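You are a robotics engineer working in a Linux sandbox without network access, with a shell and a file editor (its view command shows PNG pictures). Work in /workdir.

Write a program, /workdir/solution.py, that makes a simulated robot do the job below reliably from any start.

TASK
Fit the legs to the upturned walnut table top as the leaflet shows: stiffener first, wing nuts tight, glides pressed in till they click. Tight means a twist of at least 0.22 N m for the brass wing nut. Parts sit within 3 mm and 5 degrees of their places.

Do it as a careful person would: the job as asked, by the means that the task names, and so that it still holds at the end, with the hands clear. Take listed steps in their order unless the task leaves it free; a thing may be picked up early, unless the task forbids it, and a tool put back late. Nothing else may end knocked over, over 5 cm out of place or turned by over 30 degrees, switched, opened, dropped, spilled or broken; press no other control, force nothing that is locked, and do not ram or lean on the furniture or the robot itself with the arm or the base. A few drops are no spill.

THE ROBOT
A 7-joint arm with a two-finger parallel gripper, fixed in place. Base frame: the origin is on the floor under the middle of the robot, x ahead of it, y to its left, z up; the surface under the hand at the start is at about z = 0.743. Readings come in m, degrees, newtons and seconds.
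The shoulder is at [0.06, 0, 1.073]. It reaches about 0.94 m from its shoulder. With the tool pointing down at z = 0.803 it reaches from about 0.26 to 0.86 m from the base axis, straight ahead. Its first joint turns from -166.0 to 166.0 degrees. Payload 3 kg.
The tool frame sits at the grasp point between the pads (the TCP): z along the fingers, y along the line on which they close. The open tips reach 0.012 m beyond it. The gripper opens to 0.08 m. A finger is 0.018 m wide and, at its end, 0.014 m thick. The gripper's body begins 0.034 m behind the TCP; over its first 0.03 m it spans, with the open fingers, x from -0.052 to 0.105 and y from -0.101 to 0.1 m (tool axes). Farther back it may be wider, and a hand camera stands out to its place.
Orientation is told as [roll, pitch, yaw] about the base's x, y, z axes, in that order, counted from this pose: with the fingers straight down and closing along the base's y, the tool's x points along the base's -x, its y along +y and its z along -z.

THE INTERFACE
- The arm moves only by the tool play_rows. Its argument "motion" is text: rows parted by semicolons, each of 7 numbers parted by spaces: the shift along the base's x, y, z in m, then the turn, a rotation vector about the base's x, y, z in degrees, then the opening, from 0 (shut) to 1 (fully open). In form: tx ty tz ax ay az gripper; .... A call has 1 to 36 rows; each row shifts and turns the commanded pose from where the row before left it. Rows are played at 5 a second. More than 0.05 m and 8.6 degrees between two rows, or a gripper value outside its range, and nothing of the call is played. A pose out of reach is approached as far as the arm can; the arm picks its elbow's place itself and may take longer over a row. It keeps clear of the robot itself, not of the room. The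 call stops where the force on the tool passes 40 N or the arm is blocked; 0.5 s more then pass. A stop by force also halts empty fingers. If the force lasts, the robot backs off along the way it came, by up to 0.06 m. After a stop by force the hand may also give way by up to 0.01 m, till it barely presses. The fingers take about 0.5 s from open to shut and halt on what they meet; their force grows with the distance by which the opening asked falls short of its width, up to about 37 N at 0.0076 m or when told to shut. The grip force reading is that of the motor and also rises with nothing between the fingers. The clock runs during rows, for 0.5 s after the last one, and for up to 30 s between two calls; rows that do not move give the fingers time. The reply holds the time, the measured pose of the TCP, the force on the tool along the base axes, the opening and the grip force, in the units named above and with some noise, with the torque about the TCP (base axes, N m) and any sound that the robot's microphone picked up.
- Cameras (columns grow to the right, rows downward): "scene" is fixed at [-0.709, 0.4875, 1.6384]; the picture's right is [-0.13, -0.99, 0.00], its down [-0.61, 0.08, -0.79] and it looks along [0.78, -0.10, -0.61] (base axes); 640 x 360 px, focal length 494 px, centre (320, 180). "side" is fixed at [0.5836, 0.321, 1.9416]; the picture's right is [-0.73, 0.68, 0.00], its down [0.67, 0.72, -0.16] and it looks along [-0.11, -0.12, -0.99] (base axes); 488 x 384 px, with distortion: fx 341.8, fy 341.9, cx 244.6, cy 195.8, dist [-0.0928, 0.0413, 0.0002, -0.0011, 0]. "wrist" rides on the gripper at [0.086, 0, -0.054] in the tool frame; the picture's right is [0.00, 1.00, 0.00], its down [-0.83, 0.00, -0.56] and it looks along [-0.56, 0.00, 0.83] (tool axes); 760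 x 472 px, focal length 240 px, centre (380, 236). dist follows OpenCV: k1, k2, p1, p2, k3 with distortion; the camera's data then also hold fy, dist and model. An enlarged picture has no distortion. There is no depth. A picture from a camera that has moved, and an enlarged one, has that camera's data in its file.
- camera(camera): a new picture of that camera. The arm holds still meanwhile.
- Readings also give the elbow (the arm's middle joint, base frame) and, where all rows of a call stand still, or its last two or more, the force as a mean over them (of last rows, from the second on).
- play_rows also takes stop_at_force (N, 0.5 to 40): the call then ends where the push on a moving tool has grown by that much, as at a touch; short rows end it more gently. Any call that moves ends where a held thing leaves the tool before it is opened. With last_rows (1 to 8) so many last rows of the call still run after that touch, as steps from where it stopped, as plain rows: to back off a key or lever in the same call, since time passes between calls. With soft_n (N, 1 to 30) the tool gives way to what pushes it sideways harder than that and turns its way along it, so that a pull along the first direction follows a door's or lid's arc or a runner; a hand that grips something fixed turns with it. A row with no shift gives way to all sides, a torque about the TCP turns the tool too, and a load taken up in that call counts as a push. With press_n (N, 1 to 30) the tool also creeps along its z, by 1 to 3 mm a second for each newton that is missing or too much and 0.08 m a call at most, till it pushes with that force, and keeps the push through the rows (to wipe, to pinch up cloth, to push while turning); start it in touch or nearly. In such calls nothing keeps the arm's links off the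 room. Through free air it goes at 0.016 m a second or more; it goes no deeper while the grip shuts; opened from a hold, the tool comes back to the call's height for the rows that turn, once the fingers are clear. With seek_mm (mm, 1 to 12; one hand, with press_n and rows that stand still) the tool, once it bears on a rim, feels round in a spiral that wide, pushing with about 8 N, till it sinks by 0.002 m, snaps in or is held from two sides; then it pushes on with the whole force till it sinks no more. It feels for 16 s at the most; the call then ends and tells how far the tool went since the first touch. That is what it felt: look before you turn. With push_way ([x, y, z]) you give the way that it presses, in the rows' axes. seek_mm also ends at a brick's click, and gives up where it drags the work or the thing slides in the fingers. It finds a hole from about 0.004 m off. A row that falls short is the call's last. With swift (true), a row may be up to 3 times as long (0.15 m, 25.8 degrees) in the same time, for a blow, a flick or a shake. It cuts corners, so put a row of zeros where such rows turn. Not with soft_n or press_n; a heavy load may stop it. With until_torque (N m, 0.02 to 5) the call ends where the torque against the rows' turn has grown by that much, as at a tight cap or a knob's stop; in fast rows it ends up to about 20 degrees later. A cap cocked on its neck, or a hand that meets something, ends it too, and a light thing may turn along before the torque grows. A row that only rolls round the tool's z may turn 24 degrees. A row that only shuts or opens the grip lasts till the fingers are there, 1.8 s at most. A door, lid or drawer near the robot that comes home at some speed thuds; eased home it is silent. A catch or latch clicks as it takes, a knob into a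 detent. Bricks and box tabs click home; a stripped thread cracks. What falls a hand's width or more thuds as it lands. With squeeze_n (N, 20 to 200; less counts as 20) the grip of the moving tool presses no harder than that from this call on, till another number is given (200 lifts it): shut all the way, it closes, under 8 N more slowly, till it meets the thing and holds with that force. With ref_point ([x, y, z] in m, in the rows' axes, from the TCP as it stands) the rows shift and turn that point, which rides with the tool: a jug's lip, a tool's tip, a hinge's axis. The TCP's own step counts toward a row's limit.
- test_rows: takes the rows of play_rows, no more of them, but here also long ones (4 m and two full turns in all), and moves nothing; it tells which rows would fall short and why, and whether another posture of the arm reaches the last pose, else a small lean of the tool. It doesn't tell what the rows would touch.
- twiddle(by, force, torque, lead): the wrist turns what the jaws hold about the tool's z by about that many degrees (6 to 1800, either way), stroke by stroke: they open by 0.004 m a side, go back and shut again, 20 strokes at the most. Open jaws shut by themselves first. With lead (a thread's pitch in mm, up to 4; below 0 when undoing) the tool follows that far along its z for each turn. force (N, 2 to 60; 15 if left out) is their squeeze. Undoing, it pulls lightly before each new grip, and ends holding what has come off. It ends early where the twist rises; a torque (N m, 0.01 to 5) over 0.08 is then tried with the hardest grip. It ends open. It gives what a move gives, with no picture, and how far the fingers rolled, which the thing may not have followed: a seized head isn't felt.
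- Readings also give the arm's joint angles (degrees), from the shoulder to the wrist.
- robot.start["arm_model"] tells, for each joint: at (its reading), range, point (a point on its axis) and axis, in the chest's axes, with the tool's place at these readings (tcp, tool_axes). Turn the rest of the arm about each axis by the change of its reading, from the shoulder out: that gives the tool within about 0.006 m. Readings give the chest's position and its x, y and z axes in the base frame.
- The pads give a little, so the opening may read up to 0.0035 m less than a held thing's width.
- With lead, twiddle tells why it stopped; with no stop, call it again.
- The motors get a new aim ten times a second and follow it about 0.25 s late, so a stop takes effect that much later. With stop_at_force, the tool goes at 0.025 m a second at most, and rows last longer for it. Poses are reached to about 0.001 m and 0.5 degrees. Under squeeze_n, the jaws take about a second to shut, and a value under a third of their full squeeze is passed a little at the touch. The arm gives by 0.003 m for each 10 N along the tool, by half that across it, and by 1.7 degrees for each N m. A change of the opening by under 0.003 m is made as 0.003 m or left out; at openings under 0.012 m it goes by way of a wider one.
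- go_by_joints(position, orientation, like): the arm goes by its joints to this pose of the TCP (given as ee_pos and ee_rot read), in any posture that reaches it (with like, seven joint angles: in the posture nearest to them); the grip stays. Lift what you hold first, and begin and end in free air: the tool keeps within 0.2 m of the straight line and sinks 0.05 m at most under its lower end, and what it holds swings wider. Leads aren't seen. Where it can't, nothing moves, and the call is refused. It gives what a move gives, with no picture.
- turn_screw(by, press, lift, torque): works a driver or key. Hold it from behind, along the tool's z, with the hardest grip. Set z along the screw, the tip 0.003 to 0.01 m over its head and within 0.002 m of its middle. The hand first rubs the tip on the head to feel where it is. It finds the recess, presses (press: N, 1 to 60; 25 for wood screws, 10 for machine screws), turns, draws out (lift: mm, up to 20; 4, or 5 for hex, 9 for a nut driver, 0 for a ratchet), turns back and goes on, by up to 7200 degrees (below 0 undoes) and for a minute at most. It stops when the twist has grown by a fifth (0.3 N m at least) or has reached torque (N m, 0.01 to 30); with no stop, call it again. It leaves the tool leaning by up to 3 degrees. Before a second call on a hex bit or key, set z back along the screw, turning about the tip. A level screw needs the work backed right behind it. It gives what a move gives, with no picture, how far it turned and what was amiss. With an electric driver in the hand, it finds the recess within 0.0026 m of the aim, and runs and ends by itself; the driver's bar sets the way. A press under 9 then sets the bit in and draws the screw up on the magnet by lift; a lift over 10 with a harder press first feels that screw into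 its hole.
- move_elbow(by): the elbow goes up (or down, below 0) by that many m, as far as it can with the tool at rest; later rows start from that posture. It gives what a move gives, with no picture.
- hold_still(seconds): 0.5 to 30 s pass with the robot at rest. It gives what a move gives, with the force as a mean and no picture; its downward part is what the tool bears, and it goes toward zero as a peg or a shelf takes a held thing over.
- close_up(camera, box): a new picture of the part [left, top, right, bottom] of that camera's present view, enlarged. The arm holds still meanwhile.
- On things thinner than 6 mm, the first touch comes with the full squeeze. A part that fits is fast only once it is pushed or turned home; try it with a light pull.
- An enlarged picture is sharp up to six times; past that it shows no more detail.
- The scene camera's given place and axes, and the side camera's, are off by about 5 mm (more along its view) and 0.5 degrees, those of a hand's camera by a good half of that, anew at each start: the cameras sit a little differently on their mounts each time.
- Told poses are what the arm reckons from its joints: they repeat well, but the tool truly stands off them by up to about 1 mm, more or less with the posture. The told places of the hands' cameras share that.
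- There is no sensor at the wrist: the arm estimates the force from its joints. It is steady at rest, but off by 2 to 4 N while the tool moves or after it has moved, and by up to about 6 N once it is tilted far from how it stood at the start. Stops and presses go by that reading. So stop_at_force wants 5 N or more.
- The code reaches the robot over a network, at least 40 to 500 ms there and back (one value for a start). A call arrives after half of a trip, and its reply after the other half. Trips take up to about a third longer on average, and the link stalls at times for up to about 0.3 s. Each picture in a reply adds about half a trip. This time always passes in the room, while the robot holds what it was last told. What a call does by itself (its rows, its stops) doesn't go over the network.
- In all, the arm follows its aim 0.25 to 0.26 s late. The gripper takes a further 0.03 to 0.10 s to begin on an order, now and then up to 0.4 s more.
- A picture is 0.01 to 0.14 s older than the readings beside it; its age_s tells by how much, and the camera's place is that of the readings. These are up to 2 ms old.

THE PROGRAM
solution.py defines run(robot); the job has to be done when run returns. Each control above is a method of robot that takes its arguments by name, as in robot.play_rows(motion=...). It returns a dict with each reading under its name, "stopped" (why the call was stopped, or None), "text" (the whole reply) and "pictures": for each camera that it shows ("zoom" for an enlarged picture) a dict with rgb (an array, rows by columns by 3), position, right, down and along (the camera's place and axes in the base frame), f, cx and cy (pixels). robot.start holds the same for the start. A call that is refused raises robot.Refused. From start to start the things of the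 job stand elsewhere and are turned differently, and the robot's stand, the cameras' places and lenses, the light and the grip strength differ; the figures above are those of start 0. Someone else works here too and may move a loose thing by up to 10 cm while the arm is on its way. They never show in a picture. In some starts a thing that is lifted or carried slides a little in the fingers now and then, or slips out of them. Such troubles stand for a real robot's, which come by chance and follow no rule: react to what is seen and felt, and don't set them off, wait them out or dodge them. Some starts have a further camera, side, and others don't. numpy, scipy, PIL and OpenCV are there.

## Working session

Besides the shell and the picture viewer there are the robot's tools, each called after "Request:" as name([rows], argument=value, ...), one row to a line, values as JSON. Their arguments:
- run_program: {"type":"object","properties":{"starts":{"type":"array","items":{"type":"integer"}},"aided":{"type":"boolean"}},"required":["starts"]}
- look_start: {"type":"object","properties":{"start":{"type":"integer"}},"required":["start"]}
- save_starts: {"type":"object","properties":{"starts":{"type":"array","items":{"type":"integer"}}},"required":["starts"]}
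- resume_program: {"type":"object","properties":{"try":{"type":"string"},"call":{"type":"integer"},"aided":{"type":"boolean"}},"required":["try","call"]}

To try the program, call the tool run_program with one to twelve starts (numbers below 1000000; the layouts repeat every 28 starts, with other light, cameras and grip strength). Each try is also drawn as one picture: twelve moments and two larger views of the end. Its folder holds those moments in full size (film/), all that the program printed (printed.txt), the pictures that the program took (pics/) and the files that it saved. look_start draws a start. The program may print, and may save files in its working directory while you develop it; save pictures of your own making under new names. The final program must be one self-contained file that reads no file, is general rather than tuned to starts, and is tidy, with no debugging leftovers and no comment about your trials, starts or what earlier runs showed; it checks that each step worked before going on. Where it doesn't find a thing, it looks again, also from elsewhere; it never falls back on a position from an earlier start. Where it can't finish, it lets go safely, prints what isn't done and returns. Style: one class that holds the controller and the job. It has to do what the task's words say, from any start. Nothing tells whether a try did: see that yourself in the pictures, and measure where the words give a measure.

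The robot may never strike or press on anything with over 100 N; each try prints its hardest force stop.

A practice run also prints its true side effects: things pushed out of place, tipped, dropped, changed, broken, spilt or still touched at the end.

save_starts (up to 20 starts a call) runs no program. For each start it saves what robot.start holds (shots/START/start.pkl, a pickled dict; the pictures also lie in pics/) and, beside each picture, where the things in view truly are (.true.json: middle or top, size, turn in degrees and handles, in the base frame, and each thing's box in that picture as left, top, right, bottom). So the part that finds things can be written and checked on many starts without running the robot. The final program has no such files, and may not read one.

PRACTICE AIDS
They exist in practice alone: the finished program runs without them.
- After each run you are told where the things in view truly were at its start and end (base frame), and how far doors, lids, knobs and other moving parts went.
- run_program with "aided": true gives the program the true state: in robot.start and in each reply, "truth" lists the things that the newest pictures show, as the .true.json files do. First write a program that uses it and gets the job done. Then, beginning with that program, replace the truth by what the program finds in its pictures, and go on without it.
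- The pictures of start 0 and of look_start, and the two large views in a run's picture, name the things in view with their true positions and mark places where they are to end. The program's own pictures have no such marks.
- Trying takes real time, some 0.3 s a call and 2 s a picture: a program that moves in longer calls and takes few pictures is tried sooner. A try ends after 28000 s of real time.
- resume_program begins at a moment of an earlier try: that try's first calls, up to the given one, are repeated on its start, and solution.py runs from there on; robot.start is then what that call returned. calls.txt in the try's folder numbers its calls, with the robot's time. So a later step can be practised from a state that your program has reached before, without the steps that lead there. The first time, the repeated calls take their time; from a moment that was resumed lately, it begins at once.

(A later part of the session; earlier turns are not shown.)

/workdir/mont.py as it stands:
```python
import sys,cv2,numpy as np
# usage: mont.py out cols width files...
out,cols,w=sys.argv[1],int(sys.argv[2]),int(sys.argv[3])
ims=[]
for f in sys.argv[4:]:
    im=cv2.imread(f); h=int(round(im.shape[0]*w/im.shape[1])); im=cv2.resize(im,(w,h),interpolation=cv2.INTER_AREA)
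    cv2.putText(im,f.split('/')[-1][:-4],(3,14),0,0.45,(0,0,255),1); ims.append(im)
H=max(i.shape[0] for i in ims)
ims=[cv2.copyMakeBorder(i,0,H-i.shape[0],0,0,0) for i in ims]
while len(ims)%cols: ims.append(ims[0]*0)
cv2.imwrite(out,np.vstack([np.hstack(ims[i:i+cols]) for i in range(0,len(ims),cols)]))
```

View /tmp/a.png

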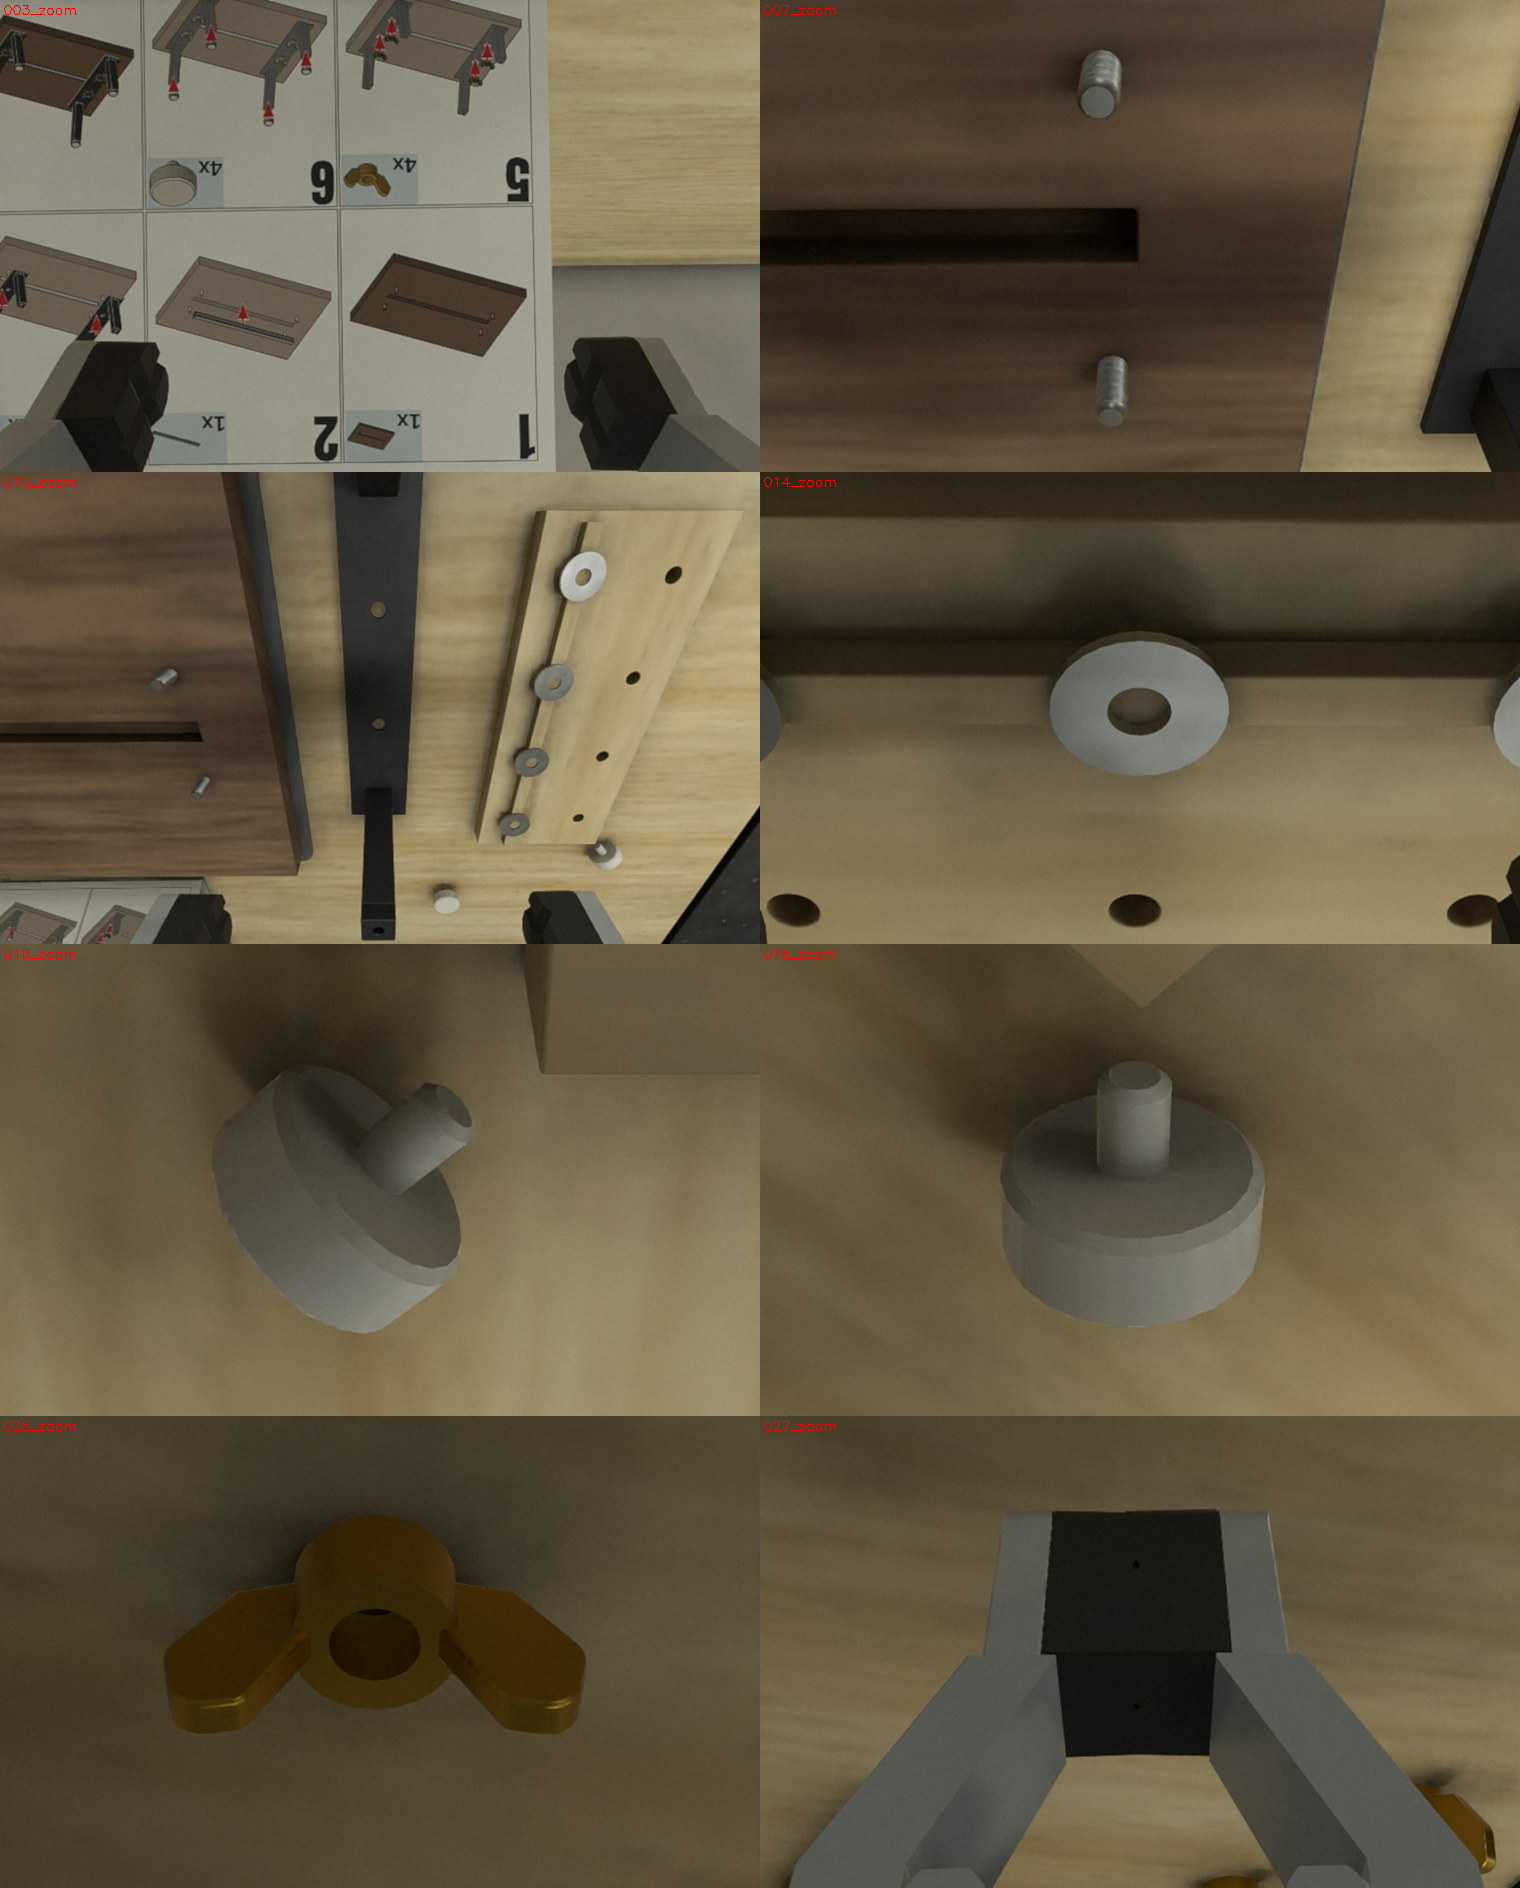

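```bash
cd /workdir
cat > solution.py <<'E'
import numpy as np, time, os, pickle
from scipy.spatial.transform import Rotation as Rot
R0=np.diag([-1.,1,-1])
def Rof(e): return Rot.from_euler('xyz',e,degrees=True).as_matrix()@R0
class C:
    def __init__(s,robot):
        s.r=robot; s.last=robot.start; s.g=1.0; s.pics=[]; s.cmd=s.pose()
    def pose(s): return np.array(s.last['ee_pos']),Rof(s.last['ee_rot'])
    def go(s,p,e,g=None,step=0.04,**k):
        if g is not None: s.g=g
        p0,Ra=s.cmd; d=np.array(p)-p0; rv=Rot.from_matrix(Rof(e)@Ra.T).as_rotvec(degrees=True)
        n=int(max(1,np.ceil(np.linalg.norm(d)/step),np.ceil(np.linalg.norm(rv)/8)))
        row=' '.join('%.6f'%v for v in [*(d/n),*(rv/n),s.g])
        s.last=s.r.play_rows(motion=';'.join([row]*n+['0 0 0 0 0 0 %f'%s.g]*2),**k)
        s.cmd=(np.array(p,float),Rof(e))
        print('go',np.round((s.pose()[0]-p)*1000,1),np.round(np.array(s.last['ee_rot'])-e,1),s.last['force'],s.last['joint angles'],s.last['stopped'])
    def zoom(s,P,half,tag):
        p,R=s.pose()
        c=p+R@[0.086,0,-0.054]; M=np.array([R@[0,1,0],R@[-0.83,0,-0.56],R@[-0.56,0,0.83]])
        q=M@(np.array(P)-c); u=380+240*q[0]/q[2]; v=236+240*q[1]/q[2]
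        u=np.clip(u,half*1.61,760-half*1.61); v=np.clip(v,half,472-half)
        r=s.r.close_up(camera='wrist',box=[int(u-half*1.61),int(v-half),int(u+half*1.61),int(v+half)])
        s.pics.append((tag,r['pictures']['zoom'],{k:v for k,v in r.items() if k not in('pictures',)}))
    def fixed(s,cam,P,half,tag):
        c=s.r.start['pictures'][cam]; q=np.array([c['right'],c['down'],c['along']])@(np.array(P)-c['position'])
        u=c['cx']+c['f']*q[0]/q[2]; v=c['cy']+c['f']*q[1]/q[2]; h,w=c['rgb'].shape[:2]; a=w/h
        u=np.clip(u,half*a,w-half*a); v=np.clip(v,half,h-half)
        r=s.r.close_up(camera=cam,box=[int(u-half*a),int(v-half),int(u+half*a),int(v+half)])
        s.pics.append((tag,r['pictures']['zoom'],{k:v for k,v in r.items() if k not in('pictures',)}))
def run(robot):
    c=C(robot)
    T=np.array([0.5,-0.02,0]); ex=np.array([0,-1.,0]); ey=np.array([1.,0,0]); ez=np.array([0,0,1.])
    c.go([0.45,0,1.0],[0,0,0])
    for yaw in (0,45,90,135,180):
        c.go([0.45,0.05,1.0],[0,0,yaw]); c.fixed('scene',[0.45,0.05,1.07],85,'hand')
    c.go([0.45,0,1.0],[0,0,90])
    c.go([0.45,0,1.0],[0,0,0],g=0); c.zoom(c.pose()[0],70,'fingers')
    c.go([0.45,0,1.0],[0,0,0],g=0.5); c.zoom(c.pose()[0],70,'fingers')
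    c.go([0.45,0,1.0],[0,0,0],g=1); c.zoom(c.pose()[0],100,'fingers')
    for sx in (1,-1):
        P=T+sx*0.143*ex+0.78*ez
        for yaw in (-80,-20,40,100,160):
            c.go(P+0.13*ez,[0,0,yaw]); c.zoom(P,75,'top')
        c.go(P+0.13*ez,[0,0,80])
        for e in ([20,0,0],[-20,0,0],[0,15,0]):
            c.go(P+0.13*ez,e); c.zoom(P,75,'top')
        c.go(P+0.05*ez-sx*0.02*ex,[0,0,0]); c.zoom(P,120,'top')
        c.go(P+0.13*ez,[0,0,0])
    for yaw in (-60,30,120):
        c.go(T+1.0*ez-0.03*ey,[0,0,yaw]); c.zoom(T+0.77*ez,200,'topall')
    P=np.array([0.491,0.252,0.8])
    c.go(P+0.2*ez,[0,0,40])
    for yaw in (-40,30,100,170):
        c.go(P+0.17*ez,[0,0,yaw]); c.zoom(P,200,'frame')
    c.go(P+0.17*ez,[0,0,80])
    for yaw in (-30,50,130):
        Q=P+[-0.122,0.013,0.06]
        c.go(Q+0.06*ez,[0,0,yaw]); c.zoom(Q,45,'leg')
    c.go(P+0.17*ez,[0,0,80])
    P=np.array([0.47,0.332,0.767])
    for yaw in (0,60,120):
        c.go(P+0.15*ez,[0,0,yaw]); c.zoom(P,40,'washer'); c.zoom(P+[0.03,0.03,0],170,'holder')
    P=np.array([0.59,0.471,0.75])
    c.go(P+0.2*ez,[0,0,60])
    for yaw in (120,60,0):
        c.go(P+0.04*ez,[0,0,yaw]); c.zoom(P,40,'glide')
    c.go(P+0.25*ez,[0,0,0]); c.go([0.45,0,1.0],[0,0,0])
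    P=np.array([0.466,-0.502,0.75]); c.go(P+0.25*ez,[0,0,-40])
    for yaw in (-129,-84,-39,6):
        c.go(P+0.035*ez,[0,0,yaw]); c.zoom(P,40,'nut')
    c.go(P+0.25*ez,[0,0,0])
    for yaw in (-82,):
        c.go([0.576,-0.378,0.95],[0,0,yaw]); c.zoom([0.576,-0.378,0.747],150,'bar')
    pickle.dump(c.pics,open('pics.pkl','wb'))
E
```

```text
(no output)
```

Request:
run_program(starts=[2], aided=true)

```text
start 2: the program ran to its end; ended at 167 s after 111 calls; force stops 0; side effects: none; picture: runs/005_start2/film.png
truly, at the start (base frame, m): steel stiffener middle [0.576, -0.378, 0.747], turned 8.0 degrees; steel leg frame middle [0.491, 0.252, 0.8], turned -96.0 degrees; steel leg frame middle [0.452, -0.293, 0.8], turned -89.0 degrees; wide washer middle [0.41, 0.332, 0.767], turned -90.0 degrees; wide washer middle [0.47, 0.332, 0.767], turned -90.0 degrees; wide washer middle [0.53, 0.332, 0.767], turned -90.0 degrees; wide washer middle [0.59, 0.332, 0.767], turned -90.0 degrees; brass wing nut middle [0.466, -0.502, 0.75], turned -39.0 degrees; white glide middle [0.71, 0.395, 0.75], turned 121.0 degrees; brass wing nut middle [0.589, -0.48, 0.75], turned -17.0 degrees; white glide middle [0.321, 0.309, 0.75], turned 0.0 degrees; brass wing nut middle [0.615, -0.302, 0.75], turned 90.0 degrees; white glide middle [0.346, 0.368, 0.75], turned -92.0 degrees; brass wing nut middle [0.691, -0.27, 0.75], turned 123.0 degrees; white glide middle [0.59, 0.471, 0.75], turned 146.0 degrees; walnut table top middle [0.5, -0.02, 0.766], turned -90.0 degrees
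truly, at the end (base frame, m): steel stiffener middle [0.576, -0.378, 0.747], turned 8.0 degrees; steel leg frame middle [0.491, 0.252, 0.8], turned -96.0 degrees; steel leg frame middle [0.452, -0.293, 0.8], turned -89.0 degrees; wide washer middle [0.41, 0.332, 0.767], turned -90.0 degrees; wide washer middle [0.47, 0.332, 0.767], turned -90.0 degrees; wide washer middle [0.53, 0.332, 0.767], turned -90.0 degrees; wide washer middle [0.59, 0.332, 0.767], turned -90.0 degrees; brass wing nut middle [0.466, -0.502, 0.75], turned -39.0 degrees; white glide middle [0.71, 0.395, 0.75], turned 121.0 degrees; brass wing nut middle [0.589, -0.48, 0.75], turned -17.0 degrees; white glide middle [0.321, 0.309, 0.75], turned 0.0 degrees; brass wing nut middle [0.615, -0.302, 0.75], turned 90.0 degrees; white glide middle [0.346, 0.368, 0.75], turned -92.0 degrees; brass wing nut middle [0.691, -0.27, 0.75], turned 123.0 degrees; white glide middle [0.59, 0.471, 0.75], turned 146.0 degrees; walnut table top middle [0.5, -0.02, 0.766], turned -90.0 degrees
3, 135.4, 0.1, 44.9, 70.0] None
go [-0.6 -0.4 -0.2] [-0.3  0.   0.1] [0.2, 0.9, -0.1] [7.7, -0.4, 22.6, 135.3, -0.1, 45.0, 0.3] None
go [-0.2 -0.4 -0.2] [-0.1  0.   0.3] [-0.2, 1.4, -0.2] [8.4, -0.4, 21.9, 135.4, 0.1, 44.9, -70.0] None
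go [-0.8  0.1 -0.4] [-0.2  0.1  0.3] [-0.4, 1.0, 0.0] [9.1, -0.5, 21.2, 135.4, 0.4, 44.8, -140.2] None
go [-0.5 -0.4 -0.2] [-0.2  0.   0.2] [-0.3, 0.5, -0.3] [9.2, -0.5, 21.2, 135.4, 0.1, 44.8, -50.0] None
go [-1.1 -1.2 -0.8] [ 0.  -0.3  0.4] [0.1, 0.2, -0.2] [6.1, -10.6, 36.1, 154.4, 10.5, 34.5, 62.7] None
go [-0.8 -1.  -1.1] [0.  0.  0.4] [-0.2, 1.5, 0.2] [15.8, -9.4, 25.8, 154.4, 7.3, 34.4, -15.1] None
go [-0.1 -1.4 -1.2] [0.1 0.1 0.2] [-0.5, 1.3, -0.1] [24.3, -8.9, 16.9, 154.4, 4.5, 34.3, -92.9] None
go [-0.6 -1.3 -1.1] [0.2 0.  0.4] [-0.4, 0.7, 0.0] [16.0, -0.3, 14.2, 135.3, 0.3, 45.2, -50.4] None
go [-0.8 -1.4 -1.3] [-0.1 -0.1  0.3] [0.7, 1.6, -0.7] [24.7, 9.8, 14.3, 131.7, -4.1, 38.8, 41.6] None
go [-0.8 -1.2 -1. ] [-0.1  0.   0.2] [-0.7, 1.4, 0.3] [18.9, 10.1, 20.0, 131.7, -5.7, 38.8, -17.1] None
go [-0.5 -1.4 -1. ] [-0.1  0.1  0.4] [0.0, 0.8, -1.1] [12.7, 10.6, 26.2, 131.7, -7.6, 39.0, -76.0] None
go [-1.4 -0.6 -1.4] [0.  0.  0.2] [-0.8, 0.9, -0.7] [29.7, 35.9, 15.1, 86.2, -10.2, 59.3, -12.9] None
go [-1.  -0.9 -1.2] [-0.1  0.2  0.2] [-0.9, 0.1, -0.4] [24.1, 52.3, 21.6, 85.8, -24.0, 46.5, -65.5] None
go [-0.5 -0.7 -0.8] [ 0.1 -0.2  0.4] [0.3, 1.2, -1.3] [32.3, 50.3, 11.2, 86.3, -12.1, 44.5, -12.2] None
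go [-1.2 -0.9 -0.7] [ 0.2 -0.1  0.3] [-0.7, -0.2, -0.6] [41.6, 49.4, 0.1, 86.8, 0.0, 43.6, 41.4] None
go [-0.6 -1.  -0.9] [0.  0.1 0.3] [-0.4, 1.4, -1.2] [41.2, 32.2, 0.5, 83.3, -0.2, 64.6, 41.4] None
go [-1.  -0.4 -1.5] [0.  0.1 0.3] [-0.8, 1.0, 0.0] [16.4, -22.9, -16.7, 153.1, -8.5, 49.3, 6.2] None
go [-1.   0.  -1.3] [-0.1  0.1  0.5] [-0.1, 1.4, 0.5] [-13.6, 26.9, -43.1, 100.8, 20.6, 60.6, -24.5] None
go [-1.6  0.  -1.3] [-0.1  0.   0.3] [-0.6, 0.4, -0.5] [-12.2, 53.0, -43.0, 101.0, 48.5, 46.6, 49.3] None
go [-1.5 -0.1 -0.6] [-0.2  0.   0.2] [1.0, 0.2, 0.2] [-17.1, 49.5, -36.9, 101.7, 41.4, 43.4, 8.0] None
go [-1.3 -0.2 -1.1] [-0.2  0.2  0.3] [0.6, 1.0, 0.0] [-24.0, 46.1, -28.9, 102.4, 32.3, 40.2, -32.1] None
go [-1.7  0.  -0.9] [0.1 0.2 0. ] [0.4, 0.9, 0.7] [-30.6, 43.6, -21.5, 103.3, 24.2, 37.9, -72.1] None
go [-1.3 -0.1 -0.8] [0.2 0.  0.4] [-0.1, 1.3, -0.5] [-25.0, 23.2, -29.6, 101.2, 13.3, 59.2, -59.9] None
go [-1.3  0.3 -0.5] [-0.1  0.1  0.5] [-0.9, 1.4, -0.9] [-1.7, 28.7, -38.8, 104.8, 21.7, 54.3, 31.6] None
```

```bash
cd /workdir; cut -c1-60 runs/005_start2/printed.txt | head -34; cat > /tmp/d.py <<'E'
import pickle,cv2,numpy as np
P=pickle.load(open('runs/005_start2/pics.pkl','rb'))
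print([(i,t) for i,(t,_,_) in enumerate(P)])
ims=[p['rgb'] for t,p,r in P if t=='hand']; ims.append(ims[0]*0)
cv2.imwrite('/tmp/a.png',np.vstack([np.hstack([i[:,100:540] for i in ims[k:k+3]]) for k in (0,3)])[...,::-1])
from scipy.spatial.transform import Rotation as Rot
R0=np.diag([-1.,1,-1]); A=[];B=[]
for t,p,r in P:
    if t=='hand': continue
    R=Rot.from_euler('xyz',r['ee_rot'],degrees=True).as_matrix()@R0
    A.append(R.T@(p['position']-np.array(r['ee_pos']))); B.append(np.array([p['right'],p['down'],p['along']])@R)
print(np.mean(A,0),np.std(A,0)); print(np.mean(B,0),np.std(B,0))
E
python3 /tmp/d.py
```

```text
go [-0.2  0.  -0.5] [0. 0. 0.] [-0.7, 0.1, -0.1] [-10.5, -22
go [ 0.1  0.2 -0.3] [0. 0. 0.] [-0.3, 0.3, 0.0] [-7.3, -22.0
go [ 0.1  0.2 -0.4] [0.  0.1 0.1] [-0.4, 1.7, 0.2] [0.2, -21
go [ 0.1 -0.2 -0.3] [0.1 0.1 0. ] [-0.8, 0.6, -0.2] [7.5, -2
go [-0.4  0.1 -0.5] [ 0.1  0.2 -0.2] [-0.2, 0.5, -0.9] [14.8
go [-0.1 -0.3  0. ] [-0.1 -0.1  0. ] [-0.2, 2.0, -0.6] [20.3
go [ 0.7 -0.9 -0.1] [ 0.  -0.1  0.1] [-0.5, 1.1, -1.2] [3.5,
go [ 0.2 -0.9 -0.4] [ 0.   0.2 -0.2] [-0.2, 0.9, 0.9] [-10.2
go [ 0.2 -0.9 -0.4] [ 0.   0.2 -0.2] [-0.2, 0.8, 0.7] [-10.2
go [ 0.2 -0.9 -0.4] [ 0.   0.2 -0.2] [-0.1, 0.7, 0.7] [-10.2
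go [-0.2  0.1 -0.2] [0.  0.2 0.2] [-0.5, 1.5, -0.5] [-27.3, 
go [-0.2 -0.1 -0.6] [0.  0.1 0. ] [0.3, 0.9, -0.4] [-28.0, 2
go [ 0.3 -0.1 -0.4] [0.1 0.2 0.1] [0.3, 0.1, -0.1] [-28.7, 2
go [-0.7 -0.6 -0.5] [0.2 0.2 0.2] [0.3, 1.4, -0.1] [-29.4, 2
go [-0.7 -0.2 -0.7] [-0.1  0.   0. ] [-0.2, 1.1, -1.0] [-30.
go [-0.5 -0.2 -0.5] [ 0.  -0.1  0. ] [-1.2, 0.5, -0.6] [-27.
go [-0.6 -0.2 -0.4] [0.  0.3 0.3] [-0.6, -0.2, -1.4] [-35.6,
go [ 0.1 -0.3 -0.4] [ 0.2 -0.1 -0.1] [-0.3, 1.3, 0.0] [-27.3
go [-0.3 -0.2 -0.2] [0.1 0.  0.1] [-0.5, 0.6, -0.5] [-29.5, 
go [-0.7  0.3 -0.4] [-0.1  0.2  0.2] [0.6, -0.1, -0.9] [-29.
go [-0.6 -0.1 -0.8] [-0.1  0.2  0.1] [-0.7, 1.1, 0.2] [-31.5
go [-0.5  0.  -0.5] [ 0.  -0.1  0. ] [-1.8, 0.7, 0.8] [-13.0
go [-0.3 -0.1 -0.6] [0.1 0.1 0.2] [-0.8, 0.3, -0.5] [-12.4, 
go [-0.2 -0.4 -0.7] [0.2 0.2 0.1] [0.1, 2.0, 0.0] [-11.9, 0.
go [ 0.2 -0.5 -0.7] [ 0.1 -0.2  0. ] [-0.3, 1.5, 0.9] [-11.5
go [ 0.2 -0.4 -0.8] [ 0.  -0.2  0. ] [-0.7, 0.5, -0.1] [-11.
go [ 0.  -0.5 -0.5] [ 0.  -0.2  0. ] [-0.3, -0.4, -0.6] [-9.
go [ 0.  -0.4 -0.4] [-0.2 -0.1  0.2] [0.2, 0.3, -0.2] [-10.1
go [-0.5 -0.8 -0.7] [0.  0.3 0. ] [1.0, 1.6, 0.1] [-4.2, 4.3
go [ 0.   0.6 -0.3] [0.  0.  0.2] [-0.9, 0.3, 0.4] [-9.8, 7.
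go [-0.2 -0.8  0.2] [0.  0.  0.1] [-0.3, 1.3, -0.6] [-11.3, 
go [-0.3 -0.2 -0.3] [0.  0.  0.1] [0.6, 1.8, 0.2] [-11.9, 0.
go [-1.  -1.  -0.8] [0.2 0.2 0.2] [-0.1, 1.4, 0.4] [-22.3, -
go [-0.7 -0.6 -0.7] [ 0.  -0.1  0.3] [-0.2, 1.3, 0.1] [-8.4,
[(0, 'hand'), (1, 'hand'), (2, 'hand'), (3, 'hand'), (4, 'hand'), (5, 'fingers'), (6, 'fingers'), (7, 'fingers'), (8, 'top'), (9, 'top'), (10, 'top'), (11, 'top'), (12, 'top'), (13, 'top'), (14, 'top'), (15, 'top'), (16, 'top'), (17, 'top'), (18, 'top'), (19, 'top'), (20, 'top'), (21, 'top'), (22, 'top'), (23, 'top'), (24, 'top'), (25, 'top'), (26, 'topall'), (27, 'topall'), (28, 'topall'), (29, 'frame'), (30, 'frame'), (31, 'frame'), (32, 'frame'), (33, 'leg'), (34, 'leg'), (35, 'leg'), (36, 'washer'), (37, 'holder'), (38, 'washer'), (39, 'holder'), (40, 'washer'), (41, 'holder'), (42, 'glide'), (43, 'glide'), (44, 'glide'), (45, 'nut'), (46, 'nut'), (47, 'nut'), (48, 'nut'), (49, 'bar')]Traceback (most recent call last):
  File "/tmp/d.py", line 10, in <module>
    R=Rot.from_euler('xyz',r['ee_rot'],degrees=True).as_matrix()@R0
                           ~^^^^^^^^^^
KeyError: 'ee_rot'
```

View /tmp/a.png

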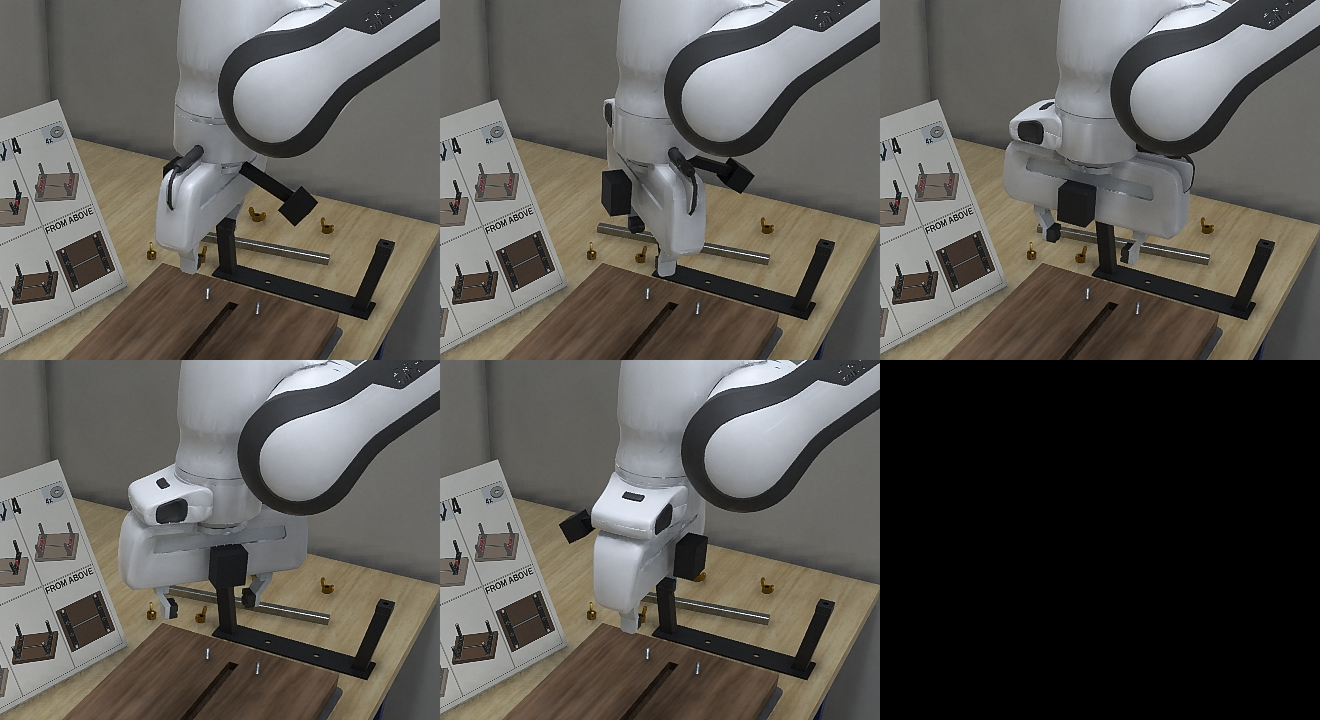

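```bash
cd /workdir; cat > /tmp/d.py <<'E'
import pickle,cv2,numpy as np,glob
from scipy.spatial.transform import Rotation as Rot
R0=np.diag([-1.,1,-1]); A=[];B=[]
for f in glob.glob('shots/*/start.pkl'):
    r=pickle.load(open(f,'rb')); p=r['pictures']['wrist']
    R=Rot.from_euler('xyz',r['ee_rot'],degrees=True).as_matrix()@R0
    A.append(R.T@(p['position']-np.array(r['ee_pos']))); B.append(np.array([p['right'],p['down'],p['along']])@R)
np.set_printoptions(precision=5,suppress=True)
print(np.mean(A,0),np.std(A,0)); print(np.mean(B,0),np.std(B,0))
print(set((pickle.load(open(f,'rb'))['pictures']['wrist']['f'],pickle.load(open(f,'rb'))['pictures']['wrist']['rgb'].shape) for f in glob.glob('shots/*/start.pkl')))
P=pickle.load(open('runs/005_start2/pics.pkl','rb'))
print(P[10][2])
ims=[cv2.resize(P[i][1]['rgb'],(570,354),interpolation=cv2.INTER_AREA) for i in (6,10,16,27,30,34,37,43,46,47,49,36)]
cv2.imwrite('/tmp/a.png',np.vstack([np.hstack(ims[k:k+3]) for k in (0,3,6,9)])[...,::-1])
E
python3 /tmp/d.py
```

```text
[ 0.08613  0.00002 -0.05433] [0.00063 0.00094 0.00014]
[[ 0.00021  1.      -0.00035]
 [-0.82692 -0.00004 -0.56231]
 [-0.56231  0.0004   0.82692]] [[0.00094 0.      0.00087]
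 [0.00055 0.00094 0.0008 ]
 [0.0008  0.0009  0.00055]]
{(239.7, (472, 760, 3))}
{'stopped': None, 'text': '3.15 times; it has an f, cx and cy of its own', '3.15 times; it has an f, cx and cy of its own': '', 'truth': [{'name': 'steel stiffener', 'centre': [0.576, -0.378, 0.747], 'size': [0.3, 0.014, 0.014], 'yaw': 8.0, 'tilt': 0, 'foot_top_z': [0.74, 0.754]}, {'name': 'steel leg frame', 'centre': [0.491, 0.252, 0.8], 'size': [0.048, 0.274, 0.12], 'yaw': -96.0, 'tilt': 0, 'foot_top_z': [0.74, 0.86]}, {'name': 'steel leg frame', 'centre': [0.452, -0.293, 0.8], 'size': [0.048, 0.274, 0.12], 'yaw': -89.0, 'tilt': 0, 'foot_top_z': [0.74, 0.86]}, {'name': 'wide washer', 'centre': [0.41, 0.332, 0.767], 'size': [0.024, 0.024, 0.002], 'yaw': -90.0, 'tilt': 0, 'foot_top_z': [0.766, 0.768]}, {'name': 'wide washer', 'centre': [0.47, 0.332, 0.767], 'size': [0.024, 0.024, 0.002], 'yaw': -90.0, 'tilt': 0, 'foot_top_z': [0.766, 0.768]}, {'name': 'wide washer', 'centre': [0.53, 0.332, 0.767], 'size': [0.024, 0.024, 0.002], 'yaw': -90.0, 'tilt': 0, 'foot_top_z': [0.766, 0.768]}, {'name': 'wide washer', 'centre': [0.59, 0.332, 0.767], 'size': [0.024, 0.024, 0.002], 'yaw': -90.0, 'tilt': 0, 'foot_top_z': [0.766, 0.768]}, {'name': 'brass wing nut', 'centre': [0.466, -0.502, 0.75], 'size': [0.039, 0.016, 0.021], 'yaw': -39.0, 'tilt': 0, 'foot_top_z': [0.74, 0.761]}, {'name': 'white glide', 'centre': [0.71, 0.395, 0.75], 'size': [0.026, 0.026, 0.021], 'yaw': 121.0, 'tilt': 0, 'foot_top_z': [0.74, 0.761]}, {'name': 'brass wing nut', 'centre': [0.589, -0.48, 0.75], 'size': [0.039, 0.016, 0.021], 'yaw': -17.0, 'tilt': 0, 'foot_top_z': [0.74, 0.761]}, {'name': 'white glide', 'centre': [0.321, 0.309, 0.75], 'size': [0.026, 0.026, 0.021], 'yaw': 0.0, 'tilt': 0, 'foot_top_z': [0.74, 0.761]}, {'name':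 'brass wing nut', 'centre': [0.615, -0.302, 0.75], 'size': [0.039, 0.016, 0.021], 'yaw': 90.0, 'tilt': 0, 'foot_top_z': [0.74, 0.761]}, {'name': 'white glide', 'centre': [0.346, 0.368, 0.75], 'size': [0.026, 0.026, 0.021], 'yaw': -92.0, 'tilt': 0, 'foot_top_z': [0.74, 0.761]}, {'name': 'brass wing nut', 'centre': [0.691, -0.27, 0.75], 'size': [0.039, 0.016, 0.021], 'yaw': 123.0, 'tilt': 0, 'foot_top_z': [0.74, 0.761]}, {'name': 'white glide', 'centre': [0.59, 0.471, 0.75], 'size': [0.026, 0.026, 0.021], 'yaw': 146.0, 'tilt': 0, 'foot_top_z': [0.74, 0.761]}, {'name': 'walnut table top', 'centre': [0.5, -0.02, 0.766], 'size': [0.4, 0.29, 0.047], 'yaw': -90.0, 'tilt': 0, 'foot_top_z': [0.743, 0.79]}]}
```

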